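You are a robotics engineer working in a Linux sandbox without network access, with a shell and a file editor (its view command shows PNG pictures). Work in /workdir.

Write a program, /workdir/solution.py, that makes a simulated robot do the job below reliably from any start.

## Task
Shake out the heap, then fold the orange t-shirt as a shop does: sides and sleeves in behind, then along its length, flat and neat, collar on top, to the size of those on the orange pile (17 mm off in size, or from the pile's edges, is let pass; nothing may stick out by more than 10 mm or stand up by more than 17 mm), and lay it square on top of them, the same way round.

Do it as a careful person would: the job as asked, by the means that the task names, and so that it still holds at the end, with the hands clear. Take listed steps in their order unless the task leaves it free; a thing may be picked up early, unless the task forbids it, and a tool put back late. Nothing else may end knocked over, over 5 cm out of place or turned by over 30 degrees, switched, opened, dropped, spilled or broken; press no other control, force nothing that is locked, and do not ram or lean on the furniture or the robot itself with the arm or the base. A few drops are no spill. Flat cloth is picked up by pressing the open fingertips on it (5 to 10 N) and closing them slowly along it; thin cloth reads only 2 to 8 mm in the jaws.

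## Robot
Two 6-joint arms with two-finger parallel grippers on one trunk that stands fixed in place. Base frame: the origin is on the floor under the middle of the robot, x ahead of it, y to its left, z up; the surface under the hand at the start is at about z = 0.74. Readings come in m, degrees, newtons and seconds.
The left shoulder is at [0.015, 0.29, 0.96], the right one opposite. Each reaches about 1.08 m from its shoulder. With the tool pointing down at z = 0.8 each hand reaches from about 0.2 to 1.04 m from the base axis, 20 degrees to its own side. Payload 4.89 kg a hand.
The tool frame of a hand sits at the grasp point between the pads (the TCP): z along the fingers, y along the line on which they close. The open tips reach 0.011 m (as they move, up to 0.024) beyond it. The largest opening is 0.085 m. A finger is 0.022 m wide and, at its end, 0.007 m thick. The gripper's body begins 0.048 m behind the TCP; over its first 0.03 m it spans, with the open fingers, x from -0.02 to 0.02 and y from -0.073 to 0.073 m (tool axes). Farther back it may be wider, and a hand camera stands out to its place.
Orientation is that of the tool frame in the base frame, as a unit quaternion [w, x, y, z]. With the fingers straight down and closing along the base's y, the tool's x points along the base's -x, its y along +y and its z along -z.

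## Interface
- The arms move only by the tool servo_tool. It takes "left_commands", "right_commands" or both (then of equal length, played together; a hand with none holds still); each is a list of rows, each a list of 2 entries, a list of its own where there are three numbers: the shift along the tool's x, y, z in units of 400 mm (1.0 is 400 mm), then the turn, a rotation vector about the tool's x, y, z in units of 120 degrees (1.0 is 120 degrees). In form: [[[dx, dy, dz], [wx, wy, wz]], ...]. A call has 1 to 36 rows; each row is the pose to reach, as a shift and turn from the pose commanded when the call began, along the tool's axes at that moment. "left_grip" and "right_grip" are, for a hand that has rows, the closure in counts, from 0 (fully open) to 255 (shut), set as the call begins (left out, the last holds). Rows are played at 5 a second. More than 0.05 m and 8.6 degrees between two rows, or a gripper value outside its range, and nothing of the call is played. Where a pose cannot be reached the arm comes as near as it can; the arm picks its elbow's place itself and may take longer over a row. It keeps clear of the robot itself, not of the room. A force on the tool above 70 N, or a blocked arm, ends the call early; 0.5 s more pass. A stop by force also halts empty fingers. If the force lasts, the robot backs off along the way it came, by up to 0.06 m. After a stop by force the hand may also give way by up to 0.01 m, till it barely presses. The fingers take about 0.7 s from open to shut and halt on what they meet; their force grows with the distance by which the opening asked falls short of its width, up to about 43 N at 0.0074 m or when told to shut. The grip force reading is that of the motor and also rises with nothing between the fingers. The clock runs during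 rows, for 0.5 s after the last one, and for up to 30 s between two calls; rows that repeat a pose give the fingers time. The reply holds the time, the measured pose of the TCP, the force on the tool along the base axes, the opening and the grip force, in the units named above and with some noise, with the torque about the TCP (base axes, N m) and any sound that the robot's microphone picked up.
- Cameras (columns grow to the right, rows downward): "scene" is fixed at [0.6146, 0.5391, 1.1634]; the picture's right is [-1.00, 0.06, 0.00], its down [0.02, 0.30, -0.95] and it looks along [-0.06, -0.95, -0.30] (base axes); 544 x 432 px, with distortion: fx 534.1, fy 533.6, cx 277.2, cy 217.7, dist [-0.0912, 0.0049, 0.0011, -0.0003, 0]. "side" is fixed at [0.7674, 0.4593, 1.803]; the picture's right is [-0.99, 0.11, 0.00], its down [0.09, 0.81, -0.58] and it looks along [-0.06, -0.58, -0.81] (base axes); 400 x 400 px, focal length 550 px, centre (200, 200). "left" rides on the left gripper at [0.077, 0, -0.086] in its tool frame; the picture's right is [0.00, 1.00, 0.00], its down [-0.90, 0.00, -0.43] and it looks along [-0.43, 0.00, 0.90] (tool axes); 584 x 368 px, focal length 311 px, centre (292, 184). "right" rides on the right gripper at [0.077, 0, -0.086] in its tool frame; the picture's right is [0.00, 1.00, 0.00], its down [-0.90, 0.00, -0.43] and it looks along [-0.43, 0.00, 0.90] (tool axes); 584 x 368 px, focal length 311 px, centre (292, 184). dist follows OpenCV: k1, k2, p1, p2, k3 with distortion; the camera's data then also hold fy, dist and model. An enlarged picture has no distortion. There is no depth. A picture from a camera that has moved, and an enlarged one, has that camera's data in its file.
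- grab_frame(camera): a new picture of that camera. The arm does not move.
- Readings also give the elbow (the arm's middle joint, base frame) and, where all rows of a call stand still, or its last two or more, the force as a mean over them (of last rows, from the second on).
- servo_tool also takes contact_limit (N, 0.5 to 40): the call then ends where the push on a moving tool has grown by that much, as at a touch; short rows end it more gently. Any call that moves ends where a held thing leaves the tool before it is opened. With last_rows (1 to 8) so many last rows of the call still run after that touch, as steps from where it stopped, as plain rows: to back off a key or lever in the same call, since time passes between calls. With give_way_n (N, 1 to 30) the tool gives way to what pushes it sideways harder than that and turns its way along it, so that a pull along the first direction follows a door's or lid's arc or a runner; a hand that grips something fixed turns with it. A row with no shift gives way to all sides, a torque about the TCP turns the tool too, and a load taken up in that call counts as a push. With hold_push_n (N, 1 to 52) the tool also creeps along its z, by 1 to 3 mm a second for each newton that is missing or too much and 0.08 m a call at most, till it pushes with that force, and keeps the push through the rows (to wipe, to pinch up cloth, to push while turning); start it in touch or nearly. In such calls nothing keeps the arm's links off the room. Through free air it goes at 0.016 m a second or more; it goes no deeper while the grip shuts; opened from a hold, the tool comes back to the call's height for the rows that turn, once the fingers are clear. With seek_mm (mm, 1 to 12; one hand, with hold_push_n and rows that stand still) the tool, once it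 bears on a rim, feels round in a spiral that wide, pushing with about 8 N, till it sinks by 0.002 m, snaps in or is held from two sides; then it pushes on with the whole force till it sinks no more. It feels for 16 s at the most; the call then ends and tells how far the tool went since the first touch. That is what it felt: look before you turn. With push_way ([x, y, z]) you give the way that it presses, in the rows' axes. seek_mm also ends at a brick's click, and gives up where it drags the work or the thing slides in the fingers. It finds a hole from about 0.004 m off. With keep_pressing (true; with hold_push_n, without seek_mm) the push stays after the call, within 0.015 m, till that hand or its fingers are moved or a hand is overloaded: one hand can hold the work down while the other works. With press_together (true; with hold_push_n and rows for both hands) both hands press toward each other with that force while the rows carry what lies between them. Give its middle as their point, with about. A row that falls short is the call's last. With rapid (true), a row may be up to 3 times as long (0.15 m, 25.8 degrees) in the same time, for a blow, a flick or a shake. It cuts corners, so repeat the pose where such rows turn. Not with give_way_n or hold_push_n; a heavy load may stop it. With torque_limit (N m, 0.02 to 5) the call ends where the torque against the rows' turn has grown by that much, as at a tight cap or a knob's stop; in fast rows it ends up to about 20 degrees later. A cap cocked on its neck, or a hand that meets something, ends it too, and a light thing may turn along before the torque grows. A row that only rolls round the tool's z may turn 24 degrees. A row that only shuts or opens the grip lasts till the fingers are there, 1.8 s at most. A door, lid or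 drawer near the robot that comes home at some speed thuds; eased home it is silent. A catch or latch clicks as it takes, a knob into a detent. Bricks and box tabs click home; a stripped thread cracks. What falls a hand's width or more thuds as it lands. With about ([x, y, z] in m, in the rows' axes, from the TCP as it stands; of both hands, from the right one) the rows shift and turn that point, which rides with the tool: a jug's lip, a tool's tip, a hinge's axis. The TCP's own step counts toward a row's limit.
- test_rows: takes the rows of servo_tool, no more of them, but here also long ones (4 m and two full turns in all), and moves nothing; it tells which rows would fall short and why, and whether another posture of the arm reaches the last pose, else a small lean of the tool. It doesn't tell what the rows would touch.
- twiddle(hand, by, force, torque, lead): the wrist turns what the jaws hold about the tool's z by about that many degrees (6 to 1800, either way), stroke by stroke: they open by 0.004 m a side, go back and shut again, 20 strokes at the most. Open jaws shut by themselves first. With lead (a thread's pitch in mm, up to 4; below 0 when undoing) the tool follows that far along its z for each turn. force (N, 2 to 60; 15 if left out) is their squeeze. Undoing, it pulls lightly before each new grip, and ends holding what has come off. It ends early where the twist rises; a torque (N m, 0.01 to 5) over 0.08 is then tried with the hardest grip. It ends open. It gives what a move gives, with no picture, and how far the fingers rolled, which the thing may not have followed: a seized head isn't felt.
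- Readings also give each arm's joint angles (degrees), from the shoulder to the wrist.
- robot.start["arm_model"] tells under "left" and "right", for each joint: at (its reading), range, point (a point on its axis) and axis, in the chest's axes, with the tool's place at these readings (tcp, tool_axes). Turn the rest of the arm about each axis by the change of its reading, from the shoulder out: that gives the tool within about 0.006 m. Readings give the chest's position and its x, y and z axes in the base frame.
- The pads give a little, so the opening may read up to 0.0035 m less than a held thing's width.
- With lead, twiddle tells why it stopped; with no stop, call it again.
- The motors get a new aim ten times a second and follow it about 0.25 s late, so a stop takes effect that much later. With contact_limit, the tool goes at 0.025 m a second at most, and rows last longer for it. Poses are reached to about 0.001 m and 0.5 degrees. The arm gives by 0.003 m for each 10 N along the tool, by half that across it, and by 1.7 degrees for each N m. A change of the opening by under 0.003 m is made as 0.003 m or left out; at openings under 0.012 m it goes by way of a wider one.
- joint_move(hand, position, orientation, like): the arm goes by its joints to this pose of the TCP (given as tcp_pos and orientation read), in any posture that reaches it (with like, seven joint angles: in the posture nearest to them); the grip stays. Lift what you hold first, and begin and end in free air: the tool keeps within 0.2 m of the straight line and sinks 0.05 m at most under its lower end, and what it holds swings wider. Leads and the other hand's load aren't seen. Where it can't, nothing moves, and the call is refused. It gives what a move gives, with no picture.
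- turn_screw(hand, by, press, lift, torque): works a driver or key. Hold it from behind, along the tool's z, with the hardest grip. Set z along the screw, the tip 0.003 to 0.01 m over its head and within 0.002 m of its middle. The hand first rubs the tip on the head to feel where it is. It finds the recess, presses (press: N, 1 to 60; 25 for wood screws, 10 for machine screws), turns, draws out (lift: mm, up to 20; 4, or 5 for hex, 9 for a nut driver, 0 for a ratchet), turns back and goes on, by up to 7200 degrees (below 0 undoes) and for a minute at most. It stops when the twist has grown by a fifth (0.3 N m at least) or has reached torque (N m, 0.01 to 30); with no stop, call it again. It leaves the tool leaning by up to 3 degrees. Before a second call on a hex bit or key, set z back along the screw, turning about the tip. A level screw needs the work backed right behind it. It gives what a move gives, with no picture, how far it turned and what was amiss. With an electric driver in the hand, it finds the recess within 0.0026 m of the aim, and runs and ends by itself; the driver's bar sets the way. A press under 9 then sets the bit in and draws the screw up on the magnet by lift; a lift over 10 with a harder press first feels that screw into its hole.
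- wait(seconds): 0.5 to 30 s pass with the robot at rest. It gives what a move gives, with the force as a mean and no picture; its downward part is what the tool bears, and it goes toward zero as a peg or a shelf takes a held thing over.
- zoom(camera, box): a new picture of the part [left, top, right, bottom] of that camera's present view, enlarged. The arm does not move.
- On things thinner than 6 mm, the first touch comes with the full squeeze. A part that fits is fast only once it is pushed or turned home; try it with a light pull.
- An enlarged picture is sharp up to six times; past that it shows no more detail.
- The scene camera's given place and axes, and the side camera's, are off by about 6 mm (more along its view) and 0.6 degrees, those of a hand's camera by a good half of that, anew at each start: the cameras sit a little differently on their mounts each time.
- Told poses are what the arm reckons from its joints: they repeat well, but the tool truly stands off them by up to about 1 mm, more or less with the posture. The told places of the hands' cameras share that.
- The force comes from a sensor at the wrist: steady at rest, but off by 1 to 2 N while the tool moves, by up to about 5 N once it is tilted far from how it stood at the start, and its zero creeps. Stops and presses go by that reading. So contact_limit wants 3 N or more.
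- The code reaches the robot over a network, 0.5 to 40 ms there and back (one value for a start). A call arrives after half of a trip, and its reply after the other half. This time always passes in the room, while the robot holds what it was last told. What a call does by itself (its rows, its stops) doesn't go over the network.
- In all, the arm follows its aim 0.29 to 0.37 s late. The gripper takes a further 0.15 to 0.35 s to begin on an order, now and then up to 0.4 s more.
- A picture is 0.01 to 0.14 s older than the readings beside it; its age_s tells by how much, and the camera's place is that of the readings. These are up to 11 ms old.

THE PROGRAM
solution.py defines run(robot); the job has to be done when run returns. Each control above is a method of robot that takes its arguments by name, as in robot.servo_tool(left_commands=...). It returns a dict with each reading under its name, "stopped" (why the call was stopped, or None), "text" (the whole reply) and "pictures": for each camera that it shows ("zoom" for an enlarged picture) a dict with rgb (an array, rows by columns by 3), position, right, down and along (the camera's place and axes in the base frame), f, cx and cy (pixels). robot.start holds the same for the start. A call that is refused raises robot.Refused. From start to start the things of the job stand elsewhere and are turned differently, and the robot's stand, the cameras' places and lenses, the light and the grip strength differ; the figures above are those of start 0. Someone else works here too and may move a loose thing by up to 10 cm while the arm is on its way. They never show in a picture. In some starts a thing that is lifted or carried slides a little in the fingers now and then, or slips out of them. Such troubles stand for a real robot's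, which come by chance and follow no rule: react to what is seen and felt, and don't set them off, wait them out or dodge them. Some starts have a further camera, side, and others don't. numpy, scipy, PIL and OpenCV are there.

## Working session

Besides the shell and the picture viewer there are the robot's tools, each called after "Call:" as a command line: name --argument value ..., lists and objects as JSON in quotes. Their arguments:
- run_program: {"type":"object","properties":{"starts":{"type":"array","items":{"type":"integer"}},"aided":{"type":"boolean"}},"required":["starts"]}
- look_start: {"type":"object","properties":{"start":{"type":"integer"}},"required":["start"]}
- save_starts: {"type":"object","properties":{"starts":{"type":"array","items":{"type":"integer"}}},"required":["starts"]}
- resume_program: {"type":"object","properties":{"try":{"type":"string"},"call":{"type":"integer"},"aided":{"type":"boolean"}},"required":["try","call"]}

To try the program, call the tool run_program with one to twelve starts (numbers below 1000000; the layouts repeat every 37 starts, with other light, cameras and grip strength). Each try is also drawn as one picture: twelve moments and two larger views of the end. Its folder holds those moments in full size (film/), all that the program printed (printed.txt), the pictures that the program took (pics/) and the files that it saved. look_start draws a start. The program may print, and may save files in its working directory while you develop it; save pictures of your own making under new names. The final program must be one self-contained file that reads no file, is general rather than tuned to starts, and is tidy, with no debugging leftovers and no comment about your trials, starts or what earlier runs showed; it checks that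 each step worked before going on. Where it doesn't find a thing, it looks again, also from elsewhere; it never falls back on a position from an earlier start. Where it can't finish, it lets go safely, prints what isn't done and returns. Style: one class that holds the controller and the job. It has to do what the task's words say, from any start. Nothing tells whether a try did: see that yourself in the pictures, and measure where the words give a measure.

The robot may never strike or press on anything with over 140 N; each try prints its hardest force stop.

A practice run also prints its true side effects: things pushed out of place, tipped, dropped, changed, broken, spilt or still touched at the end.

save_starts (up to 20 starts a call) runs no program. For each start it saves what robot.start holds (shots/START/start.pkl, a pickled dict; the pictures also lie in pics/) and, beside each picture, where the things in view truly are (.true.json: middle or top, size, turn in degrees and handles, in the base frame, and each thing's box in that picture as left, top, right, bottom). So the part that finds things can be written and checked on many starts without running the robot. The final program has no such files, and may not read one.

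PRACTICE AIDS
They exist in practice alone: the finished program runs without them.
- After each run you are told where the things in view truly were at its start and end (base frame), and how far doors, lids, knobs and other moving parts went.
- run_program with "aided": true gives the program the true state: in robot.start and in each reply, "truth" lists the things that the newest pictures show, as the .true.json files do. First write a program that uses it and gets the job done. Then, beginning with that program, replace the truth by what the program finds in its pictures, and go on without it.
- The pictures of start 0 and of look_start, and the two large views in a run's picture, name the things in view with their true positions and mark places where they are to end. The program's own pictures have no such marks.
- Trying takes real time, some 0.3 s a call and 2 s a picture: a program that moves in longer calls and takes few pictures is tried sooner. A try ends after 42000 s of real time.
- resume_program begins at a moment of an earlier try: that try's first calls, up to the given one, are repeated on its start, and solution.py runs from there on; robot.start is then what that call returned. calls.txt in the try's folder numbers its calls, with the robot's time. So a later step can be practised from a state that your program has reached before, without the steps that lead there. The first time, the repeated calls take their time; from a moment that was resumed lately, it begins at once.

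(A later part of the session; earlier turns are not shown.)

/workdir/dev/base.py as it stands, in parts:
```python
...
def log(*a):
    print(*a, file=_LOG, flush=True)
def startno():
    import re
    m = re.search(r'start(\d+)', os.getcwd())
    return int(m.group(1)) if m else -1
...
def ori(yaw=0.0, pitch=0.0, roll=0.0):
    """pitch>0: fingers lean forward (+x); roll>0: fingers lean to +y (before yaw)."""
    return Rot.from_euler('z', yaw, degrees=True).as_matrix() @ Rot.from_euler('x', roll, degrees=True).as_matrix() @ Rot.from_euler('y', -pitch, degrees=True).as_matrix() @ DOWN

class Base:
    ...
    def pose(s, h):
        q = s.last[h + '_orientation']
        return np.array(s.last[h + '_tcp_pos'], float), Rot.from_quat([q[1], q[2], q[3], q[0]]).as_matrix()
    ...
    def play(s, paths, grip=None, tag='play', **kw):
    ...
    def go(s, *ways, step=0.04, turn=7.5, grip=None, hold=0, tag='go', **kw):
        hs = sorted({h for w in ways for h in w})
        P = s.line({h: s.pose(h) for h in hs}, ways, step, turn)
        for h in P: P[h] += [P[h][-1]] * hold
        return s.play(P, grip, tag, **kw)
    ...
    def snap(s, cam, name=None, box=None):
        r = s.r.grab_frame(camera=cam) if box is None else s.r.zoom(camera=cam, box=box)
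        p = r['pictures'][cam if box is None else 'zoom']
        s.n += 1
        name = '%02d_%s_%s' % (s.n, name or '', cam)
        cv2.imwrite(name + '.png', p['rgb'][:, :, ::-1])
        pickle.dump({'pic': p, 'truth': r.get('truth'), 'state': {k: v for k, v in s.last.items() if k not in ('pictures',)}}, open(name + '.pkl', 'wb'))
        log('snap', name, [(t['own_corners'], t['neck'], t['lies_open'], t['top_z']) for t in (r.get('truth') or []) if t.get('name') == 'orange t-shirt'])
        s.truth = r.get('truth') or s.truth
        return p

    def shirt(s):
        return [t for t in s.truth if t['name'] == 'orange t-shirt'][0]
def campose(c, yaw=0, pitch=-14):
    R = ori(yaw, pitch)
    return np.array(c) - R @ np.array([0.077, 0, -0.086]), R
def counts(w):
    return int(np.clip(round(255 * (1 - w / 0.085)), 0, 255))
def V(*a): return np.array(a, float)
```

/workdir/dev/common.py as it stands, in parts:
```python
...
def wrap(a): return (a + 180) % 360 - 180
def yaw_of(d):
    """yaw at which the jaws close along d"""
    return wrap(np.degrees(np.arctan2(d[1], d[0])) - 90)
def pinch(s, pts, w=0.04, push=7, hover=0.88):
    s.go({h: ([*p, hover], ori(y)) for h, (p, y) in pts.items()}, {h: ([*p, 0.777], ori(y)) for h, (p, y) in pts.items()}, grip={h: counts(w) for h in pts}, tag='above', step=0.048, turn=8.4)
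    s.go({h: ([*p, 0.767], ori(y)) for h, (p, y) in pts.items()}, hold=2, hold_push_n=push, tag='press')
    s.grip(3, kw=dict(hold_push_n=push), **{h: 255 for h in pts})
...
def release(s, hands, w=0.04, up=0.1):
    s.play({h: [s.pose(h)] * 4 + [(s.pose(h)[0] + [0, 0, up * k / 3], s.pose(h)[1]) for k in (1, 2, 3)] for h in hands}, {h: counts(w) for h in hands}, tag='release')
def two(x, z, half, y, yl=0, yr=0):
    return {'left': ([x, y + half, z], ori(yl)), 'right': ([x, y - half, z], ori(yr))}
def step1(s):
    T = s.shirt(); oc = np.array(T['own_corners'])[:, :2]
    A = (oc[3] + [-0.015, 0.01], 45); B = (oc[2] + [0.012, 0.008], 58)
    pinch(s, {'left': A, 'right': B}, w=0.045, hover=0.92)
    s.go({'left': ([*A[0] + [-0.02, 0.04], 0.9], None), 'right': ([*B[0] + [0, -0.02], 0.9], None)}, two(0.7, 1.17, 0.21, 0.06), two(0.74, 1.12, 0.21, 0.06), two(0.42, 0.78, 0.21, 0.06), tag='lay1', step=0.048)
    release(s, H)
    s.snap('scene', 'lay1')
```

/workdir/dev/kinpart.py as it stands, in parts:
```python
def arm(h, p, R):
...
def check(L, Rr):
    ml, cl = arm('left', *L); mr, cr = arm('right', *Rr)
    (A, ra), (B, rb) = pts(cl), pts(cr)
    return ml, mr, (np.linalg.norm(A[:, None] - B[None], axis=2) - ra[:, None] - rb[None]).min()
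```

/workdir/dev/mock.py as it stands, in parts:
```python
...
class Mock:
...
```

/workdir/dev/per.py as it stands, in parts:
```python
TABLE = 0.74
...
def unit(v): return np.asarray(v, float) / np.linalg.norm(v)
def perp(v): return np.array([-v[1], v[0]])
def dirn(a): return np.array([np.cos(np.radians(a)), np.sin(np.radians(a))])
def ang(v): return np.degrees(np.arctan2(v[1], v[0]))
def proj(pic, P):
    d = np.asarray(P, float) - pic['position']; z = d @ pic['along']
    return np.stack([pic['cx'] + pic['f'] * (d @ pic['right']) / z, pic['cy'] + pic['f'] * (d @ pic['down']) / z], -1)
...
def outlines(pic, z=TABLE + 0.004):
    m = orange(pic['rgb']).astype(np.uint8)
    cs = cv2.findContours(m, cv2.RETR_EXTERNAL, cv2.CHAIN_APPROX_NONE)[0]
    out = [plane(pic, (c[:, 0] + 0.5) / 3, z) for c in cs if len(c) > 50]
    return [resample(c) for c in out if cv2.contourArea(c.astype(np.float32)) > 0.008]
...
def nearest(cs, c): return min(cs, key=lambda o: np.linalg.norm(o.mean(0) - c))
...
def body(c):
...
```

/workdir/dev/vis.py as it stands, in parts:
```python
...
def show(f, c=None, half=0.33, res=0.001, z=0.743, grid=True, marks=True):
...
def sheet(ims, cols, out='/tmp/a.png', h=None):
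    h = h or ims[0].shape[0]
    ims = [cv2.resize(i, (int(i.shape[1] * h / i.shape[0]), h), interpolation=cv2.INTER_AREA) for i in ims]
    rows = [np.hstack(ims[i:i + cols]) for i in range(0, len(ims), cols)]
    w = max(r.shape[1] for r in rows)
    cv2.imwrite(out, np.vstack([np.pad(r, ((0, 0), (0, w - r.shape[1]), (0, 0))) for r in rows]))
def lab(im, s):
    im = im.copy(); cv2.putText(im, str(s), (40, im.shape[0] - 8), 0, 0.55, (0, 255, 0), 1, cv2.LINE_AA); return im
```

View /tmp/a.png

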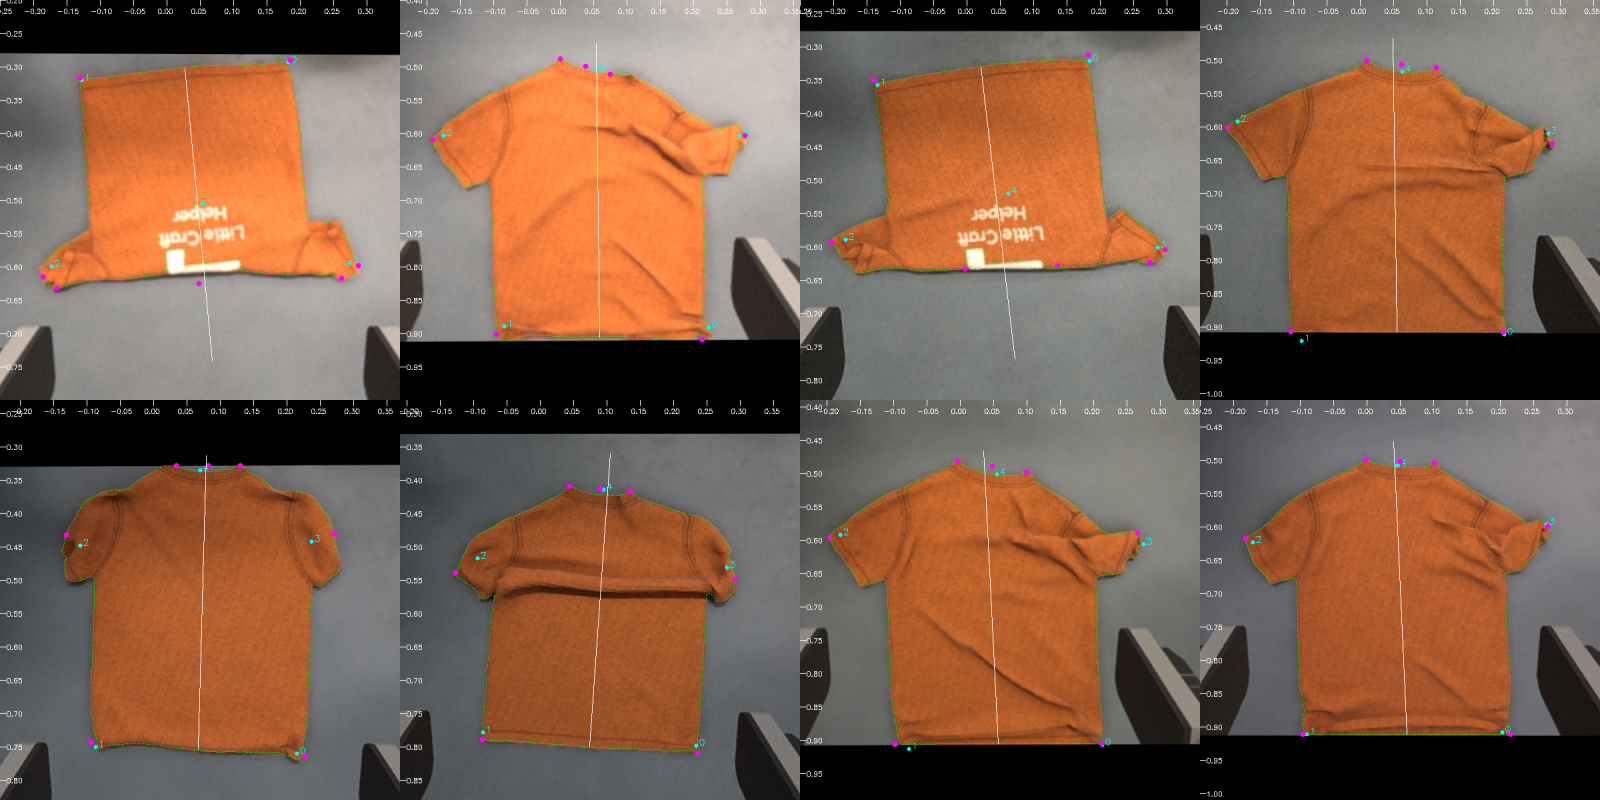

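```bash
cd /workdir; cat > dev/c2.py <<'E'
TIP = 0.023
def lean(R, d, a):
    """tilt so that the body of the hand leans toward horizontal direction d by a degrees"""
    return Rot.from_rotvec(np.radians(a) * np.array([-d[1], d[0], 0])).as_matrix() @ R
def tcp(xy, h, R): return np.array([xy[0], xy[1], TABLE + 0.002 + h]) - TIP * R[:, 2], R
def look(s, c, name, hand='left', z=1.32, zp=TABLE + 0.004, scene=True):
    other = 'right' if hand == 'left' else 'left'
    park = {'right': ([0.5, -0.3, 1.05], ori()), 'left': ([0.45, 0.42, 1.05], ori())}[other]
    s.go({hand: campose([c[0] - 0.17 * (z - 0.74), c[1], z], 0, -11), other: park}, grip={'left': 0, 'right': 0}, step=0.048, turn=8.4, hold=1, tag='look')
    p = s.snap(hand, name); o = nearest(outlines(p, zp), c)
    uv = proj(p, np.c_[o, np.full(len(o), zp)]); lo, hi = uv.min(0) - 12, uv.max(0) + 12
    p = s.snap(hand, name + 'z', [int(max(0, lo[0])), int(max(0, lo[1])), int(min(584, hi[0])), int(min(368, hi[1]))])
    if scene: s.snap('scene', name)
    return nearest(outlines(p, zp), c)
def flips(paths):
    """paths {hand: [(xy, h, yaw, leandir, lean)]} -> best 180 flips"""
    best = None
    for f in itertools.product((0, 180), repeat=2):
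        P = {h: [tcp(xy, z, lean(ori(y + k), d, a)) for xy, z, y, d, a in paths[h]] for h, k in zip(H, f)}
        ys = [wrap(paths[h][0][2] + k) for h, k in zip(H, f)]
        if max(map(abs, ys)) > 150: continue
        c = np.min([check(a, b) for a, b in zip(P['left'], P['right'])], 0)
        sc = min(c[2], 0.06) + min(c[0], 0.02) + min(c[1], 0.02) - 1e-4 * sum(map(abs, ys))
        if best is None or sc > best[0]: best = (sc, dict(zip(H, ys)), P, c)
    log('flips', best[1], best[3])
    return best[1], best[2]
def letgo(s, hands, w=0.03, back=0.05):
    P = {}
    for h in hands:
        p, R = s.pose(h)
        P[h] = [(p, R)] * 4 + [(p - R[:, 2] * back * k / 3 + [0, 0, 0.002 * k], R) for k in (1, 2, 3)] + [(p - R[:, 2] * back + [0, 0, 0.045], R)]
    s.play(P, {h: counts(w) for h in hands}, tag='letgo')
def fold(s, G, land, hgt, end, d, la, n=12, w=0.04):
    paths = {}
    for h in G:
        L = np.linalg.norm(land[h] - G[h])
        paths[h] = [(G[h] + (land[h] - G[h]) * t, np.interp(t, [0, 0.3, 0.65, 1], [0, hgt[h], hgt[h], end[h]]), yaw_of(d), d, la * np.clip(t / 0.7, 0, 1)) for t in np.linspace(0, 1, n + 1)]
    y, P = flips(paths)
    s.go({h: ([*(G[h] * 0.5 + 0.5 * s.pose(h)[0][:2]), max(0.92, s.pose(h)[0][2] - 0.15)], ori(y[h] / 2)) for h in G}, step=0.048, turn=8.4, tag='near')
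    pinch(s, {h: (G[h], y[h]) for h in G}, w=w)
    s.play({h: P[h][1:] + P[h][-1:] for h in G}, tag='fold')
    s.snap('scene', 'over')
    letgo(s, H)
def edge_at(c, o, up, sl, lat):
    ss, t = (c - o) @ lat, (c - o) @ up
    return c[np.argmax(np.where(abs(ss - sl) < 0.003, t, -1))]
E
cat > dev/e6.py <<'E'
def run(robot):
    s = Base(robot); v = startno() // 37; Y = 0.08
    T = s.shirt(); oc = np.array(T['own_corners'])[:, :2]
    pile = [t for t in robot.start['truth'] if t['name'] != 'orange t-shirt'][0]
    mode, la = [('P', 0), ('P', 30), ('P', 30), ('H', 30), ('S', 30), ('P', 20)][v]
    if mode == 'P':
        A = (oc[3] + [-0.015, 0.01], 45); B = (oc[2] + [0.012, 0.008], 58); yl = yr = 0
        if v == 2: yl = -50
        if v == 5: yl = 60
        pinch(s, {'left': A, 'right': B}, w=0.045, hover=0.92)
        W = lambda x, z: two(x, z, 0.222, Y, yl, yr)
        s.go({'left': ([*A[0] + [-0.02, 0.04], 0.9], None), 'right': ([*B[0] + [0, -0.02], 0.9], None)}, W(0.45, 1.15), W(0.29, 1.1), W(0.46, 0.89), W(0.62, 0.775), tag='lay1', step=0.048)
        release(s, H)
        Bd = body(look(s, (0.5, Y), 'lay1', scene=False)); n = Bd['up']; a, b = Bd['corners'][1], Bd['corners'][-1]; e = unit(a - b)
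        pts = {'left': (a - 0.02 * e + 0.012 * n, wrap(yaw_of(n))), 'right': (b + 0.02 * e + 0.012 * n, wrap(yaw_of(-n)))}
        pinch(s, pts)
        half = np.linalg.norm(pts['left'][0] - pts['right'][0]) / 2
        W = lambda x, z: two(x, z, half, Y, -90, 90)
        s.go(W(0.62, 0.98), W(0.88, 0.78), tag='turn')
        release(s, H)
        c = look(s, (0.68, Y), 'turn', scene=False)
    else:
        step1(s)
        Bd = body(look(s, (0.55, Y), 'lay1', scene=False)); n = Bd['up']; a, b = Bd['corners'][-1], Bd['corners'][1]; e = unit(a - b)
        pts = {'left': (a - 0.02 * e + 0.012 * n, wrap(yaw_of(-n))), 'right': (b + 0.02 * e + 0.012 * n, wrap(yaw_of(n)))}
        pinch(s, pts)
        half = np.linalg.norm(pts['left'][0] - pts['right'][0]) / 2
        W = lambda x, z: two(x, z, half, Y, -90, 90)
        s.go(W(0.66, 0.9), W(0.33, 1.23), W(0.78, 0.775), tag='lay2', step=0.048)
        release(s, H)
        c = look(s, (0.58, Y), 'turn', scene=False)
    if mode != 'H':
        Bd = body(c); up, lat = Bd['up'], Bd['lat']
        g = {h: edge_at(c, Bd['o'], up, k * 0.12, lat) - 0.012 * up for h, k in (('left', -1), ('right', 1))}
        pinch(s, {'left': (g['left'], wrap(yaw_of(-up))), 'right': (g['right'], wrap(yaw_of(up)))})
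        half = np.linalg.norm(g['left'] - g['right']) / 2 + 0.002
        W = lambda x, z: two(x, z, half, Y, -90, 90)
        if mode == 'S': s.go(W(0.5, 0.9), W(0.7, 1.18), W(0.76, 1.14), W(0.39, 0.775), tag='lay3', step=0.048)
        else: s.go(W(g['left'][0] - 0.04, 0.81), W(0.43, 0.81), W(0.39, 0.775), tag='drag', step=0.03)
        release(s, H)
        c = look(s, (0.58, Y), 'flat')
    Bd = body(c); up, lat, o = Bd['up'], Bd['lat'], Bd['o']; log(Bd)
    up = unit(Bd['neck'] - o); lat = perp(up); f = 0.09
    for k in (-1, 1):
        out = k * lat; ss, t = (c - o) @ out, (c - o) @ up
        hh, hs = ('left', 'right') if out[1] > 0 else ('right', 'left')
        hem = c[np.argmax(np.where(abs(t - t.min() - 0.025) < 0.003, ss, -1))]
        tip = c[np.argmax(np.where(t > 0.2, ss + 0.25 * t, -1))]
        G = {hh: hem - 0.011 * out, hs: tip - 0.012 * out - 0.004 * up}
        land = {h: g + out * (2 * f + 0.022 - 2 * (g - o) @ out) for h, g in G.items()}
        log('fold', G, land)
        fold(s, G, land, {hh: 0.025, hs: 0.055}, {hh: 0.012, hs: 0.018}, -out, la)
        c = look(s, (0.58, Y), 'side')
    ss, t = (c - o) @ lat, (c - o) @ up
    mid = [np.median(ss[(k * ss > 0.05) & (t > 0.05) & (t < 0.38)]) for k in (1, -1)]
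    o = o + lat * np.mean(mid) + up * np.median(t[(abs(ss) < 0.06) & (t < 0.1)]); L = ((c - o) @ up).max(); log('strip', mid, L)
    G = {h: edge_at(c, o, up, k * 0.072, lat) - 0.012 * up for h, k in (('left', -1), ('right', 1))}
    tf = L - 0.222
    land = {h: g + up * (2 * tf + 0.022 - 2 * (g - o) @ up) for h, g in G.items()}
    fold(s, G, land, {h: 0.09 for h in H}, {h: 0.02 for h in H}, -up, la, n=18)
    c = look(s, (0.66, Y), 'half', z=1.15, zp=TABLE + 0.012); s.snap('side', 'half')
    (cx, cy), (w, h), a = cv2.minAreaRect(c.astype(np.float32)); log('bundle', cx, cy, w, h, a)
    u = max((dirn(a + 90 * k) for k in range(4)), key=lambda d: -d @ up); ctr = V(cx, cy)
    g = edge_at(c, ctr, -u, 0, perp(u)) + 0.015 * u
    s.go({'left': ([0.45, 0.42, 1.1], ori())}, step=0.048)
    y0 = wrap(yaw_of(-u)); pinch(s, {'right': (g, y0)}, w=0.05)
    pu = dirn(pile['yaw'] + 90); pc = V(*pile['centre'][:2]); y1 = y0 + wrap(ang(pu) - ang(u))
    e = pc - pu * (0.11 - 0.022)
    s.go({'right': ([*g + 0.06 * u, 0.87], None)}, {'right': ([*g + 0.12 * u, 1.06], None)}, tag='lift')
    s.snap('scene', 'carry'); s.snap('side', 'carry')
    s.go({'right': ([*e + 0.24 * pu, 1.04], ori(y1))}, hold=3, tag='carry')
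    s.go({'right': ([*e + 0.24 * pu, 0.99], None)}, {'right': ([*e + 0.13 * pu, 0.94], None)}, {'right': ([*e + 0.02 * pu, 0.835], None)}, {'right': ([*e, 0.815], None)}, step=0.025, tag='place')
    s.snap('scene', 'placed')
    letgo(s, ['right'], w=0.04)
    c = look(s, pc, 'end', 'right', z=1.15, zp=0.79); s.snap('side', 'end')
E
cat dev/base.py dev/kinpart.py dev/common.py dev/per.py dev/c2.py dev/e6.py > solution.py
cat > /tmp/t.py <<'E'
import sys, os; sys.path.insert(0,'/workdir/dev')
from mock import Mock
import numpy as np, cv2
def shape(name,v,k):
    Y=0.08
    half=[(0,0.16),(0.25,0.16),(0.24,0.2),(0.32,0.245),(0.40,0.13),(0.43,0.05),(0.41,0)]
    def mk(l,r,x0,sg): return np.array([(x0+sg*t,Y+s) for t,s in l]+[(x0+sg*t,Y-s) for t,s in r[::-1]])
    cut=[(0,0.09),(0.415,0.09),(0.43,0.05),(0.41,0)]
    if name=='lay1':
        h=[(0,0.16),(0.24,0.16),(0.24,0.22),(0.3,0.24),(0.3,0)]
        return mk(h,h,0.33,1) if v not in(3,4) else mk(h,h,0.71,-1)
    if name=='turn': return mk(half,half,0.79 if v in(3,4) else 0.9,-1)
    if name=='flat': return mk(half,half,0.79,-1)
    if name=='side': return mk(cut,half if k==0 else cut,0.79,-1)
    h=[(0,0.09),(0.22,0.09)]
    return mk(h,h,0.8,-1)
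for v in range(6):
    d=f'/tmp/mock/start{v*37}'; os.makedirs(d,exist_ok=True); os.chdir(d)
    g={}; exec(open('/workdir/solution.py').read(),g); m=Mock(); real=g['look']; cnt={}
    def look(s,c,name,*a,**kw):
        k=cnt.get(name,0); cnt[name]=k+1
        sh=g['resample'](shape(name,v,k)); g['outlines']=lambda *a,**k:[sh]
        real(s,c,name,*a,**kw); return sh
    g['look']=look
    g['run'](m); print(v,'time',m.st['time_s'])
E
rm -rf /tmp/mock; python /tmp/t.py; grep flips /tmp/mock/start37/log.txt
```

```text
tight call 10 [0.081 0.029 0.19 ] [0.88 0.22 0.78] [ 0.88 -0.06  0.78]
tight call 11 [0.066 0.015 0.19 ] [0.88 0.22 0.88] [ 0.88 -0.06  0.88]
tight call 12 [0.024 0.052 0.196] [0.64 0.08 1.22] [ 0.5  -0.3   1.05]
tight call 20 [0.175 0.069 0.012] [0.77 0.23 0.78] [0.47 0.31 0.78]
tight call 27 [0.195 0.124 0.02 ] [ 0.47 -0.15  0.78] [ 0.76 -0.07  0.78]
tight call 44 [0.351 0.025 0.284] [0.45 0.42 1.1 ] [0.72 0.08 1.06]
0 time 107.99999999999997
tight call 10 [0.081 0.029 0.19 ] [0.88 0.22 0.78] [ 0.88 -0.06  0.78]
tight call 11 [0.066 0.015 0.19 ] [0.88 0.22 0.88] [ 0.88 -0.06  0.88]
tight call 12 [0.024 0.052 0.196] [0.64 0.08 1.22] [ 0.5  -0.3   1.05]
tight call 20 [0.175 0.069 0.012] [0.77 0.23 0.78] [0.47 0.31 0.78]
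tight call 27 [0.195 0.124 0.02 ] [ 0.47 -0.15  0.78] [ 0.76 -0.07  0.78]
tight call 30 [0.252 0.011 0.087] [0.47 0.12 0.78] [0.76 0.04 0.77]
tight call 31 [ 0.477 -0.016  0.145] [0.47 0.15 0.87] [0.76 0.06 0.86]
tight call 32 [0.088 0.027 0.114] [0.54 0.08 1.22] [ 0.5  -0.3   1.05]
tight call 37 [ 0.032 -0.029  0.05 ] [0.77 0.15 0.78] [0.77 0.01 0.78]
tight call 38 [-0.006 -0.064  0.05 ] [0.8  0.15 0.87] [0.8  0.01 0.87]
tight call 39 [ 0.008 -0.022  0.076] [0.65 0.08 1.05] [ 0.5  -0.3   1.05]
tight call 44 [0.351 0.025 0.284] [0.45 0.42 1.1 ] [0.72 0.08 1.06]
1 time 108.39999999999996
tight call 10 [0.081 0.029 0.19 ] [0.88 0.22 0.78] [ 0.88 -0.06  0.78]
tight call 11 [0.066 0.015 0.19 ] [0.88 0.22 0.88] [ 0.88 -0.06  0.88]
tight call 12 [0.024 0.052 0.196] [0.64 0.08 1.22] [ 0.5  -0.3   1.05]
tight call 20 [0.175 0.069 0.012] [0.77 0.23 0.78] [0.47 0.31 0.78]
tight call 27 [0.195 0.124 0.02 ] [ 0.47 -0.15  0.78] [ 0.76 -0.07  0.78]
tight call 30 [0.252 0.011 0.087] [0.47 0.12 0.78] [0.76 0.04 0.77]
tight call 31 [ 0.477 -0.016  0.145] [0.47 0.15 0.87] [0.76 0.06 0.86]
tight call 32 [0.088 0.027 0.114] [0.54 0.08 1.22] [ 0.5  -0.3   1.05]
tight call 37 [ 0.032 -0.029  0.05 ] [0.77 0.15 0.78] [0.77 0.01 0.78]
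tight call 38 [-0.006 -0.064  0.05 ] [0.8  0.15 0.87] [0.8  0.01 0.87]
tight call 39 [ 0.008 -0.022  0.076] [0.65 0.08 1.05] [ 0.5  -0.3   1.05]
tight call 44 [0.351 0.025 0.284] [0.45 0.42 1.1 ] [0.72 0.08 1.06]
2 time 109.19999999999996
tight call 14 [0.175 0.069 0.012] [0.77 0.23 0.78] [0.47 0.31 0.78]
tight call 21 [0.195 0.124 0.02 ] [ 0.47 -0.15  0.78] [ 0.76 -0.07  0.78]
tight call 24 [0.252 0.011 0.087] [0.47 0.12 0.78] [0.76 0.04 0.77]
tight call 25 [ 0.477 -0.016  0.145] [0.47 0.15 0.87] [0.76 0.06 0.86]
tight call 26 [0.088 0.027 0.114] [0.54 0.08 1.22] [ 0.5  -0.3   1.05]
tight call 31 [ 0.032 -0.029  0.05 ] [0.77 0.15 0.78] [0.77 0.01 0.78]
tight call 32 [-0.006 -0.064  0.05 ] [0.8  0.15 0.87] [0.8  0.01 0.87]
tight call 33 [ 0.008 -0.022  0.076] [0.65 0.08 1.05] [ 0.5  -0.3   1.05]
tight call 38 [0.351 0.025 0.284] [0.45 0.42 1.1 ] [0.72 0.08 1.06]
3 time 97.19999999999997
tight call 16 [0.066 0.012 0.146] [0.39 0.2  0.78] [ 0.39 -0.04  0.78]
tight call 20 [0.175 0.069 0.012] [0.77 0.23 0.78] [0.47 0.31 0.78]
tight call 27 [0.195 0.124 0.02 ] [ 0.47 -0.15  0.78] [ 0.76 -0.07  0.78]
tight call 30 [0.252 0.011 0.087] [0.47 0.12 0.78] [0.76 0.04 0.77]
tight call 31 [ 0.477 -0.016  0.145] [0.47 0.15 0.87] [0.76 0.06 0.86]
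tight call 32 [0.088 0.027 0.114] [0.54 0.08 1.22] [ 0.5  -0.3   1.05]
tight call 37 [ 0.032 -0.029  0.05 ] [0.77 0.15 0.78] [0.77 0.01 0.78]
tight call 38 [-0.006 -0.064  0.05 ] [0.8  0.15 0.87] [0.8  0.01 0.87]
tight call 39 [ 0.008 -0.022  0.076] [0.65 0.08 1.05] [ 0.5  -0.3   1.05]
tight call 44 [0.351 0.025 0.284] [0.45 0.42 1.1 ] [0.72 0.08 1.06]
4 time 112.99999999999993
tight call 10 [0.081 0.029 0.19 ] [0.88 0.22 0.78] [ 0.88 -0.06  0.78]
tight call 11 [0.066 0.015 0.19 ] [0.88 0.22 0.88] [ 0.88 -0.06  0.88]
tight call 12 [0.024 0.052 0.196] [0.64 0.08 1.22] [ 0.5  -0.3   1.05]
tight call 20 [0.175 0.069 0.012] [0.77 0.23 0.78] [0.47 0.31 0.78]
tight call 27 [0.195 0.124 0.02 ] [ 0.47 -0.15  0.78] [ 0.76 -0.07  0.78]
tight call 31 [0.451 0.016 0.14 ] [0.47 0.14 0.87] [0.76 0.05 0.87]
tight call 37 [0.079 0.014 0.05 ] [0.77 0.15 0.78] [0.77 0.01 0.78]
tight call 38 [ 0.047 -0.015  0.05 ] [0.79 0.15 0.88] [0.79 0.01 0.88]
tight call 39 [0.056 0.026 0.076] [0.65 0.08 1.05] [ 0.5  -0.3   1.05]
tight call 44 [0.351 0.025 0.284] [0.45 0.42 1.1 ] [0.72 0.08 1.06]
5 time 107.99999999999997
flips {'left': np.float64(-0.049726561226407284), 'right': np.float64(-0.049726561226407284)} [0.10176698 0.08546827 0.04204125]
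flips {'left': np.float64(-0.049726561226435706), 'right': np.float64(-0.049726561226435706)} [0.22208596 0.01055442 0.073538  ]
flips {'left': np.float64(-90.04972656122645), 'right': np.float64(89.95027343877354)} [ 0.03186742 -0.02929053  0.04960393]
```

```bash
cd /workdir; python - <<'E'
import re
s=open('dev/c2.py').read()
s=s.replace("""    paths = {}
    for h in G:
        L = np.linalg.norm(land[h] - G[h])
""","""    paths = {}; la0 = la
    for h in G:
        la = la0
        while la > -30 and arm(h, *tcp(land[h], end[h], lean(ori(yaw_of(d)), d, la)))[0] < 0.025: la -= 3
        log('lean', h, la)
""")
s=s.replace("p - R[:, 2] * back * k / 3 + [0, 0, 0.002 * k]","p - R[:, 2] * back * k / 3 + [0, 0, 0.002 * k]").replace("def letgo(s, hands, w=0.03, back=0.05)","def letgo(s, hands, w=0.03, back=0.036)")
open('dev/c2.py','w').write(s)
E
cat dev/base.py dev/kinpart.py dev/common.py dev/per.py dev/c2.py dev/e6.py > solution.py; rm -rf /tmp/mock; python /tmp/t.py | grep -v "call 1[012] " | head -20; grep lean /tmp/mock/start37/log.txt
```

```text
tight call 20 [0.175 0.069 0.012] [0.77 0.23 0.78] [0.47 0.31 0.78]
tight call 27 [0.195 0.124 0.02 ] [ 0.47 -0.15  0.78] [ 0.76 -0.07  0.78]
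tight call 44 [0.351 0.025 0.284] [0.45 0.42 1.1 ] [0.72 0.08 1.06]
0 time 107.99999999999997
tight call 20 [0.175 0.069 0.012] [0.77 0.23 0.78] [0.47 0.31 0.78]
tight call 27 [0.195 0.124 0.02 ] [ 0.47 -0.15  0.78] [ 0.76 -0.07  0.78]
tight call 30 [0.252 0.028 0.086] [0.47 0.12 0.78] [0.76 0.04 0.78]
tight call 31 [0.479 0.009 0.156] [0.47 0.14 0.86] [0.76 0.05 0.85]
tight call 38 [0.003 0.016 0.054] [0.79 0.15 0.86] [0.78 0.01 0.86]
tight call 39 [0.018 0.054 0.085] [0.65 0.08 1.05] [ 0.5  -0.3   1.05]
tight call 44 [0.351 0.025 0.284] [0.45 0.42 1.1 ] [0.72 0.08 1.06]
1 time 108.39999999999998
tight call 20 [0.175 0.069 0.012] [0.77 0.23 0.78] [0.47 0.31 0.78]
tight call 27 [0.195 0.124 0.02 ] [ 0.47 -0.15  0.78] [ 0.76 -0.07  0.78]
tight call 30 [0.252 0.028 0.086] [0.47 0.12 0.78] [0.76 0.04 0.78]
tight call 31 [0.479 0.009 0.156] [0.47 0.14 0.86] [0.76 0.05 0.85]
tight call 38 [0.003 0.016 0.054] [0.79 0.15 0.86] [0.78 0.01 0.86]
tight call 39 [0.018 0.054 0.085] [0.65 0.08 1.05] [ 0.5  -0.3   1.05]
tight call 44 [0.351 0.025 0.284] [0.45 0.42 1.1 ] [0.72 0.08 1.06]
2 time 109.19999999999997
lean left 30
lean right 30
lean right 24
lean left 30
lean left 30
lean right 15
```

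Call:
run_program --starts '[0,37,74,111,148,185]' --aided true

```text
start 0: the program ran to its end; ended at 138 s after 75 calls; force stops 0; side effects: none; picture: runs/009_start0/film.png
truly, at the start (base frame, m): orange t-shirt middle [0.712, -0.095, 0.772], its own corners (two of the hem, then the upper outer ends) [[0.634, -0.112, 0.741], [0.704, -0.092, 0.741], [0.775, -0.185, 0.741], [0.646, -0.027, 0.741]], the middle of its top edge [0.798, -0.105, 0.745], 20% lying open; folded orange t-shirt middle [0.467, -0.394, 0.771], turned -74.0 degrees; folded orange t-shirt middle [0.476, -0.382, 0.75], turned -77.0 degrees
truly, at the end (base frame, m): orange t-shirt middle [0.463, -0.396, 0.797], its own corners (two of the hem, then the upper outer ends) [[0.586, -0.302, 0.767], [0.618, -0.401, 0.772], [0.43, -0.383, 0.803], [0.443, -0.436, 0.805]], the middle of its top edge [0.53, -0.378, 0.799], 26% lying open; folded orange t-shirt middle [0.467, -0.394, 0.771], turned -74.0 degrees; folded orange t-shirt middle [0.476, -0.382, 0.75], turned -77.0 degrees

start 37: the program ran to its end; ended at 147 s after 75 calls; force stops 0; side effects: none; picture: runs/009_start37/film.png
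truly, at the start (base frame, m): orange t-shirt middle [0.712, -0.095, 0.772], its own corners (two of the hem, then the upper outer ends) [[0.634, -0.112, 0.741], [0.704, -0.093, 0.741], [0.775, -0.185, 0.741], [0.646, -0.028, 0.741]], the middle of its top edge [0.798, -0.105, 0.745], 20% lying open; folded orange t-shirt middle [0.467, -0.394, 0.771], turned -74.0 degrees; folded orange t-shirt middle [0.476, -0.382, 0.75], turned -77.0 degrees
truly, at the end (base frame, m): orange t-shirt middle [0.464, -0.407, 0.798], its own corners (two of the hem, then the upper outer ends) [[0.586, -0.32, 0.78], [0.619, -0.441, 0.768], [0.429, -0.409, 0.8], [0.459, -0.448, 0.792]], the middle of its top edge [0.535, -0.402, 0.795], 26% lying open; folded orange t-shirt middle [0.467, -0.394, 0.771], turned -74.0 degrees; folded orange t-shirt middle [0.476, -0.382, 0.75], turned -77.0 degrees

start 74: the program crashed; ended at 74 s after 41 calls; force stops 0; side effects: none; picture: runs/009_start74/film.png
truly, at the start (base frame, m): orange t-shirt middle [0.712, -0.095, 0.772], its own corners (two of the hem, then the upper outer ends) [[0.634, -0.112, 0.741], [0.704, -0.092, 0.741], [0.775, -0.185, 0.741], [0.646, -0.027, 0.741]], the middle of its top edge [0.798, -0.105, 0.745], 20% lying open; folded orange t-shirt middle [0.467, -0.394, 0.771], turned -74.0 degrees; folded orange t-shirt middle [0.476, -0.382, 0.75], turned -77.0 degrees
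truly, at the end (base frame, m): orange t-shirt middle [0.532, 0.075, 0.748], its own corners (two of the hem, then the upper outer ends) [[0.715, 0.167, 0.749], [0.77, 0.007, 0.751], [0.472, -0.155, 0.741], [0.453, 0.087, 0.748]], the middle of its top edge [0.348, 0.061, 0.742], 75% lying open; folded orange t-shirt middle [0.467, -0.394, 0.771], turned -74.0 degrees; folded orange t-shirt middle [0.476, -0.382, 0.75], turned -77.0 degrees
Traceback (most recent call last):
  File "solution.py", line 290, in run
    fold(s, G, land, {hh: 0.025, hs: 0.055}, {hh: 0.012, hs: 0.018}, -out, la)
    ~~~~^^^^^^^^^^^^^^^^^^^^^^^^^^^^^^^^^^^^^^^^^^^^^^^^^^^^^^^^^^^^^^^^^^^^^^
  File "solution.py", line 233, in fold
    s.play({h: P[h][1:] + P[h][-1:] for h in G}, tag='fold')
    ~~~~~~^^^^^^^^^^^^^^^^^^^^^^^^^^^^^^^^^^^^^^^^^^^^^^^^^^
  File "solution.py", line 38, in play
    r = s.note(s.r.servo_tool(**a, **kw), tag)
               ~~~~~~~~~~~~~~^^^^^^^^^^^
Refused: row 1 steps farther than a row can; nothing moved

start 111: the program ran to its end; ended at 116 s after 67 calls; force stops 0; side effects: none; picture: runs/009_start111/film.png
truly, at the start (base frame, m): orange t-shirt middle [0.712, -0.095, 0.772], its own corners (two of the hem, then the upper outer ends) [[0.634, -0.112, 0.741], [0.704, -0.093, 0.741], [0.775, -0.185, 0.741], [0.646, -0.028, 0.741]], the middle of its top edge [0.798, -0.105, 0.745], 20% lying open; folded orange t-shirt middle [0.467, -0.394, 0.771], turned -74.0 degrees; folded orange t-shirt middle [0.476, -0.382, 0.75], turned -77.0 degrees
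truly, at the end (base frame, m): orange t-shirt middle [0.492, -0.382, 0.79], its own corners (two of the hem, then the upper outer ends) [[0.623, -0.267, 0.751], [0.609, -0.311, 0.746], [0.402, -0.455, 0.803], [0.377, -0.417, 0.822]], the middle of its top edge [0.393, -0.456, 0.787], 30% lying open; folded orange t-shirt middle [0.467, -0.394, 0.771], turned -74.0 degrees; folded orange t-shirt middle [0.476, -0.382, 0.75], turned -77.0 degrees

start 148: the program ran to its end; ended at 146 s after 76 calls; force stops 0; side effects: none; picture: runs/009_start148/film.png
truly, at the start (base frame, m): orange t-shirt middle [0.712, -0.095, 0.772], its own corners (two of the hem, then the upper outer ends) [[0.634, -0.112, 0.741], [0.704, -0.093, 0.741], [0.775, -0.185, 0.741], [0.646, -0.028, 0.741]], the middle of its top edge [0.798, -0.105, 0.745], 20% lying open; folded orange t-shirt middle [0.467, -0.394, 0.771], turned -74.0 degrees; folded orange t-shirt middle [0.476, -0.382, 0.75], turned -77.0 degrees
truly, at the end (base frame, m): orange t-shirt middle [0.457, -0.394, 0.799], its own corners (two of the hem, then the upper outer ends) [[0.553, -0.28, 0.798], [0.602, -0.414, 0.791], [0.476, -0.465, 0.796], [0.425, -0.375, 0.801]], the middle of its top edge [0.528, -0.368, 0.812], 26% lying open; folded orange t-shirt middle [0.467, -0.394, 0.771], turned -74.0 degrees; folded orange t-shirt middle [0.476, -0.382, 0.75], turned -77.0 degrees

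start 185: the program ran to its end; ended at 133 s after 75 calls; force stops 0; side effects: none; picture: runs/009_start185/film.png
truly, at the start (base frame, m): orange t-shirt middle [0.712, -0.095, 0.772], its own corners (two of the hem, then the upper outer ends) [[0.634, -0.112, 0.741], [0.704, -0.093, 0.741], [0.775, -0.185, 0.741], [0.646, -0.028, 0.741]], the middle of its top edge [0.798, -0.105, 0.745], 20% lying open; folded orange t-shirt middle [0.467, -0.394, 0.771], turned -74.0 degrees; folded orange t-shirt middle [0.476, -0.382, 0.75], turned -77.0 degrees
truly, at the end (base frame, m): orange t-shirt middle [0.466, -0.39, 0.795], its own corners (two of the hem, then the upper outer ends) [[0.58, -0.293, 0.748], [0.626, -0.427, 0.754], [0.435, -0.373, 0.798], [0.459, -0.423, 0.797]], the middle of its top edge [0.468, -0.435, 0.803], 28% lying open; folded orange t-shirt middle [0.467, -0.394, 0.771], turned -74.0 degrees; folded orange t-shirt middle [0.476, -0.382, 0.75], turned -77.0 degrees
```

```bash
cd /workdir; cat > /tmp/s.py <<'E'
import sys; sys.path.insert(0,'/workdir/dev')
from vis import *
import os
run=sys.argv[1]; names=sys.argv[2].split(','); starts=[int(a) for a in sys.argv[3:]] or (0,37,74,111,148,185)
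rows=[]
for s in starts:
    ims=[]
    for f in sorted(glob.glob(f'/workdir/runs/{run}_start{s}/*z_*.pkl')):
        nm=os.path.basename(f).split('_')[1][:-1]
        if nm in names:
            small=nm in('half','end')
            T=[t for t in pickle.load(open(f,'rb'))['truth'] or [] if t['name']=='orange t-shirt']
            ims.append(lab(show(f,half=0.17 if small else 0.27,res=0.0006 if small else 0.001,z=0.79 if nm=='end' else 0.748),'%d %s top %s'%(s,nm,T[0]['top_z'] if T else '')))
    rows.append(ims)
n=max(map(len,rows)); blank=np.zeros((300,300,3),np.uint8)
sheet([i for r in rows for i in r+[blank]*(n-len(r))],n,h=min(420,1750//n))
E
python /tmp/s.py 009 turn,flat,side,half,end 0 37 185
```

```text
(no output)
```

View /tmp/a.png

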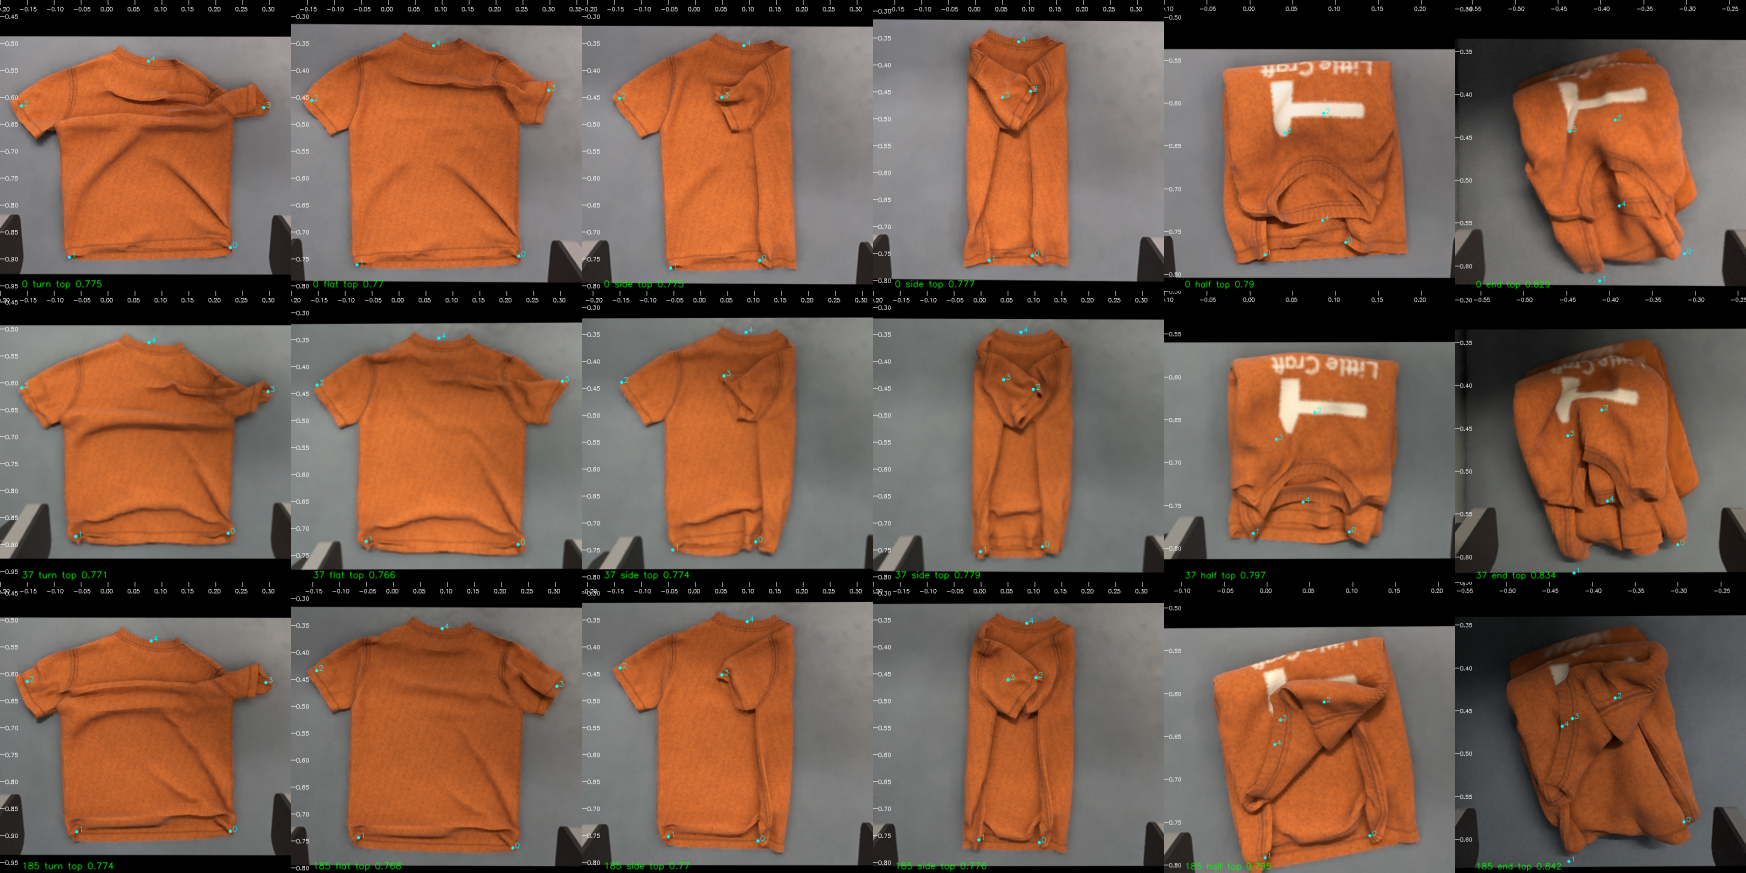

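```bash
cd /workdir; python /tmp/s.py 009 turn,flat,side,half,end 74 111 148; for s in 0 37 74 111 148 185; do echo == $s; grep -E "^\[(grip)\]|stop=[^N]|strip|bundle" runs/009_start$s/log.txt | sed -E 's/real=[0-9]+ //; s/F\[[^]]*\]//g' | cut -c1-200; done; cat > /tmp/s4.py <<'E'
import sys; sys.path.insert(0,'/workdir/dev')
from vis import *
fs=[f for a in sys.argv[2:] for f in sorted(glob.glob('/workdir/runs/'+a+'.png'))]
sheet([lab(cv2.imread(f),f.split('/')[-2][4:]+' '+f.split('/')[-1][:-4]) for f in fs],int(sys.argv[1]),'/tmp/b.png',h=340)
E
python /tmp/s4.py 4 '009_start0/*half_scene' '009_start0/*carry_s*' '009_start0/*placed*' '009_start0/*end_s*' '009_start0/*over*'  '009_start37/*half_s*' '009_start37/*end_scene'
```

```text
== 0
[grip] t=6.3 l [0.6321, -0.0169, 0.769] o0.0019  r [0.7874, -0.1766, 0.7672] o0.0029  stop=None
[grip] t=26.0 l [0.3287, 0.1829, 0.7664] o0.0019  r [0.3489, -0.0931, 0.7661] o0.0019  stop=None
[grip] t=44.1 l [0.5794, 0.1861, 0.7666] o0.0024  r [0.5508, -0.0495, 0.7661] o0.0024  stop=None
[grip] t=62.3 l [0.7408, 0.2323, 0.7668] o0.0031  r [0.4292, 0.2976, 0.7669] o0.0029  stop=None
[grip] t=79.8 l [0.4541, -0.1429, 0.7666] o0.0024  r [0.7478, -0.0434, 0.7661] o0.0024  stop=None
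strip [np.float64(0.10117155600882619), np.float64(-0.08457041806658765)] 0.43905613477253713
[grip] t=97.1 l [0.3654, 0.1436, 0.7679] o0.0024  r [0.3656, 0.0046, 0.768] o0.0024  stop=None
bundle 0.6662710905075073 0.07168939709663391 0.22777462005615234 0.20775577425956726 3.396216630935669
[grip] t=121.5 l [0.4509, 0.4208, 1.1004] o0.0852  r [0.5708, 0.0666, 0.7714] o0.0065  stop=None
== 37
[grip] t=6.6 l [0.6313, -0.0194, 0.7686] o0.0021  r [0.7872, -0.1768, 0.7671] o0.0027  stop=None
[grip] t=26.0 l [0.344, 0.1777, 0.7663] o0.0027  r [0.3712, -0.0898, 0.766] o0.0027  stop=None
[grip] t=47.8 l [0.584, 0.1938, 0.7661] o0.0027  r [0.5582, -0.0427, 0.7659] o0.0036  stop=None
[grip] t=65.2 l [0.73, 0.2236, 0.7664] o0.0027  r [0.4359, 0.3034, 0.7669] o0.0027  stop=None
[grip] t=86.1 l [0.4516, -0.1378, 0.7662] o0.0045  r [0.7355, -0.047, 0.7657] o0.0036  stop=None
strip [np.float64(0.09123629150434781), np.float64(-0.0914392528680764)] 0.42664819561980033
[grip] t=107.8 l [0.3707, 0.1486, 0.7688] o0.0045  r [0.3674, 0.0103, 0.7683] o0.0045  stop=None
bundle 0.6824188828468323 0.07217051833868027 0.19520899653434753 0.21919900178909302 88.61518096923828
[grip] t=129.7 l [0.4501, 0.4203, 1.1016] o0.0849  r [0.5892, 0.0717, 0.7712] o0.0048  stop=None
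== 74
[grip] t=6.2 l [0.6318, -0.0175, 0.7684] o0.0020  r [0.7875, -0.177, 0.7678] o0.0029  stop=None
[grip] t=25.6 l [0.3489, 0.1927, 0.7659] o0.0023  r [0.3679, -0.0845, 0.766] o0.0023  stop=None
[grip] t=43.0 l [0.5766, 0.1989, 0.7684] o0.0032  r [0.5381, -0.0344, 0.7662] o0.0023  stop=None
[grip] t=59.5 l [0.6944, 0.2814, 0.7661] o0.0023  r [0.4067, 0.2931, 0.7663] o0.0020  stop=None
[above] t=71.2 l [0.5056, -0.0461, 1.0565] o0.0396  r [0.6338, -0.1362, 0.9174] o0.0416  stop=stopped in row 3 (left hand): the arm was blocked (arm near the other arm); the commanded pose is now the 
[press] t=72.6 l [0.4941, -0.0834, 0.9411] o0.0400  r [0.6705, -0.0961, 0.8643] o0.0403  stop=stopped in row 5 (right hand): the arm was blocked; the commanded pose is now the measured one
[grip] t=74.4 l [0.4973, -0.0773, 0.9544] o0.0000  r [0.6701, -0.0961, 0.8579] o0.0000  stop=None
== 111
[grip] t=6.7 l [0.6311, -0.0189, 0.7688] o0.0020  r [0.7872, -0.1769, 0.7682] o0.0028  stop=None
[grip] t=24.9 l [0.7077, 0.1852, 0.7659] o0.0024  r [0.6981, -0.099, 0.7661] o0.0024  stop=None
[grip] t=45.5 l [0.7778, 0.228, 0.7663] o0.0024  r [0.4705, 0.27, 0.7687] o0.0036  stop=None
[grip] t=62.5 l [0.4535, -0.106, 0.7665] o0.0032  r [0.7853, -0.0584, 0.7661] o0.0024  stop=None
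strip [np.float64(0.0954826637004996), np.float64(-0.0909573647533401)] 0.4459566102078975
[grip] t=80.1 l [0.3924, 0.1418, 0.7674] o0.0000  r [0.3907, 0.0033, 0.768] o0.0028  stop=None
[fold] t=81.9 l [0.5093, 0.1431, 0.8481] o0.0000  r [0.5078, 0.0023, 0.8482] o0.0028  stop=stopped in row 6 (left hand): the held thing left the tool; the commanded pose is now the measured one
bundle 0.6335288882255554 0.07214407622814178 0.3302142024040222 0.20451270043849945 4.662722110748291
[grip] t=99.1 l [0.4499, 0.4195, 1.1011] o0.0848  r [0.4921, 0.0596, 0.772] o0.0076  stop=None
== 148
[grip] t=6.7 l [0.6321, -0.0186, 0.7687] o0.0020  r [0.7878, -0.1769, 0.7685] o0.0032  stop=None
[grip] t=24.8 l [0.7068, 0.1715, 0.766] o0.0028  r [0.6916, -0.1062, 0.7666] o0.0020  stop=None
[grip] t=48.4 l [0.4118, 0.1977, 0.766] o0.0044  r [0.4074, -0.0382, 0.7666] o0.0044  stop=None
[grip] t=68.4 l [0.7358, 0.2218, 0.7667] o0.0024  r [0.4594, 0.2695, 0.7692] o0.0024  stop=None
[grip] t=85.2 l [0.4138, -0.0879, 0.7663] o0.0036  r [0.7404, -0.0472, 0.7676] o0.0024  stop=None
strip [np.float64(0.09776508676637374), np.float64(-0.08799806885653902)] 0.4010404954996484
[grip] t=104.2 l [0.3619, 0.144, 0.768] o0.0020  r [0.3599, 0.0061, 0.7685] o0.0036  stop=None
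bundle 0.6808146238327026 0.0789463073015213 0.21680031716823578 0.21540836989879608 0.9877727627754211
[grip] t=128.8 l [0.4507, 0.4203, 1.0993] o0.0852  r [0.5879, 0.0798, 0.7704] o0.0072  stop=None
== 185
[grip] t=5.9 l [0.6318, -0.0183, 0.7696] o0.0020  r [0.7875, -0.1771, 0.7685] o0.0031  stop=None
[grip] t=24.5 l [0.3429, 0.1761, 0.7666] o0.0025  r [0.3715, -0.1, 0.766] o0.0025  stop=None
[grip] t=41.5 l [0.5818, 0.185, 0.7671] o0.0025  r [0.5614, -0.0508, 0.7663] o0.0025  stop=None
[grip] t=57.8 l [0.7513, 0.2184, 0.7672] o0.0028  r [0.4579, 0.3076, 0.7663] o0.0025  stop=None
[grip] t=73.8 l [0.4449, -0.1417, 0.7672] o0.0025  r [0.7474, -0.056, 0.7671] o0.0025  stop=None
strip [np.float64(0.10469322275011837), np.float64(-0.09175449695556986)] 0.4394458384356155
[grip] t=94.9 l [0.3677, 0.1505, 0.7683] o0.0000  r [0.3644, 0.0123, 0.7674] o0.0020  stop=None
bundle 0.6720454096794128 0.05689436197280884 0.24303008615970612 0.21570439636707306 12.2428560256958
[grip] t=116.1 l [0.4512, 0.4207, 1.0981] o0.0848  r [0.5695, 0.0339, 0.7757] o0.0036  stop=None
```

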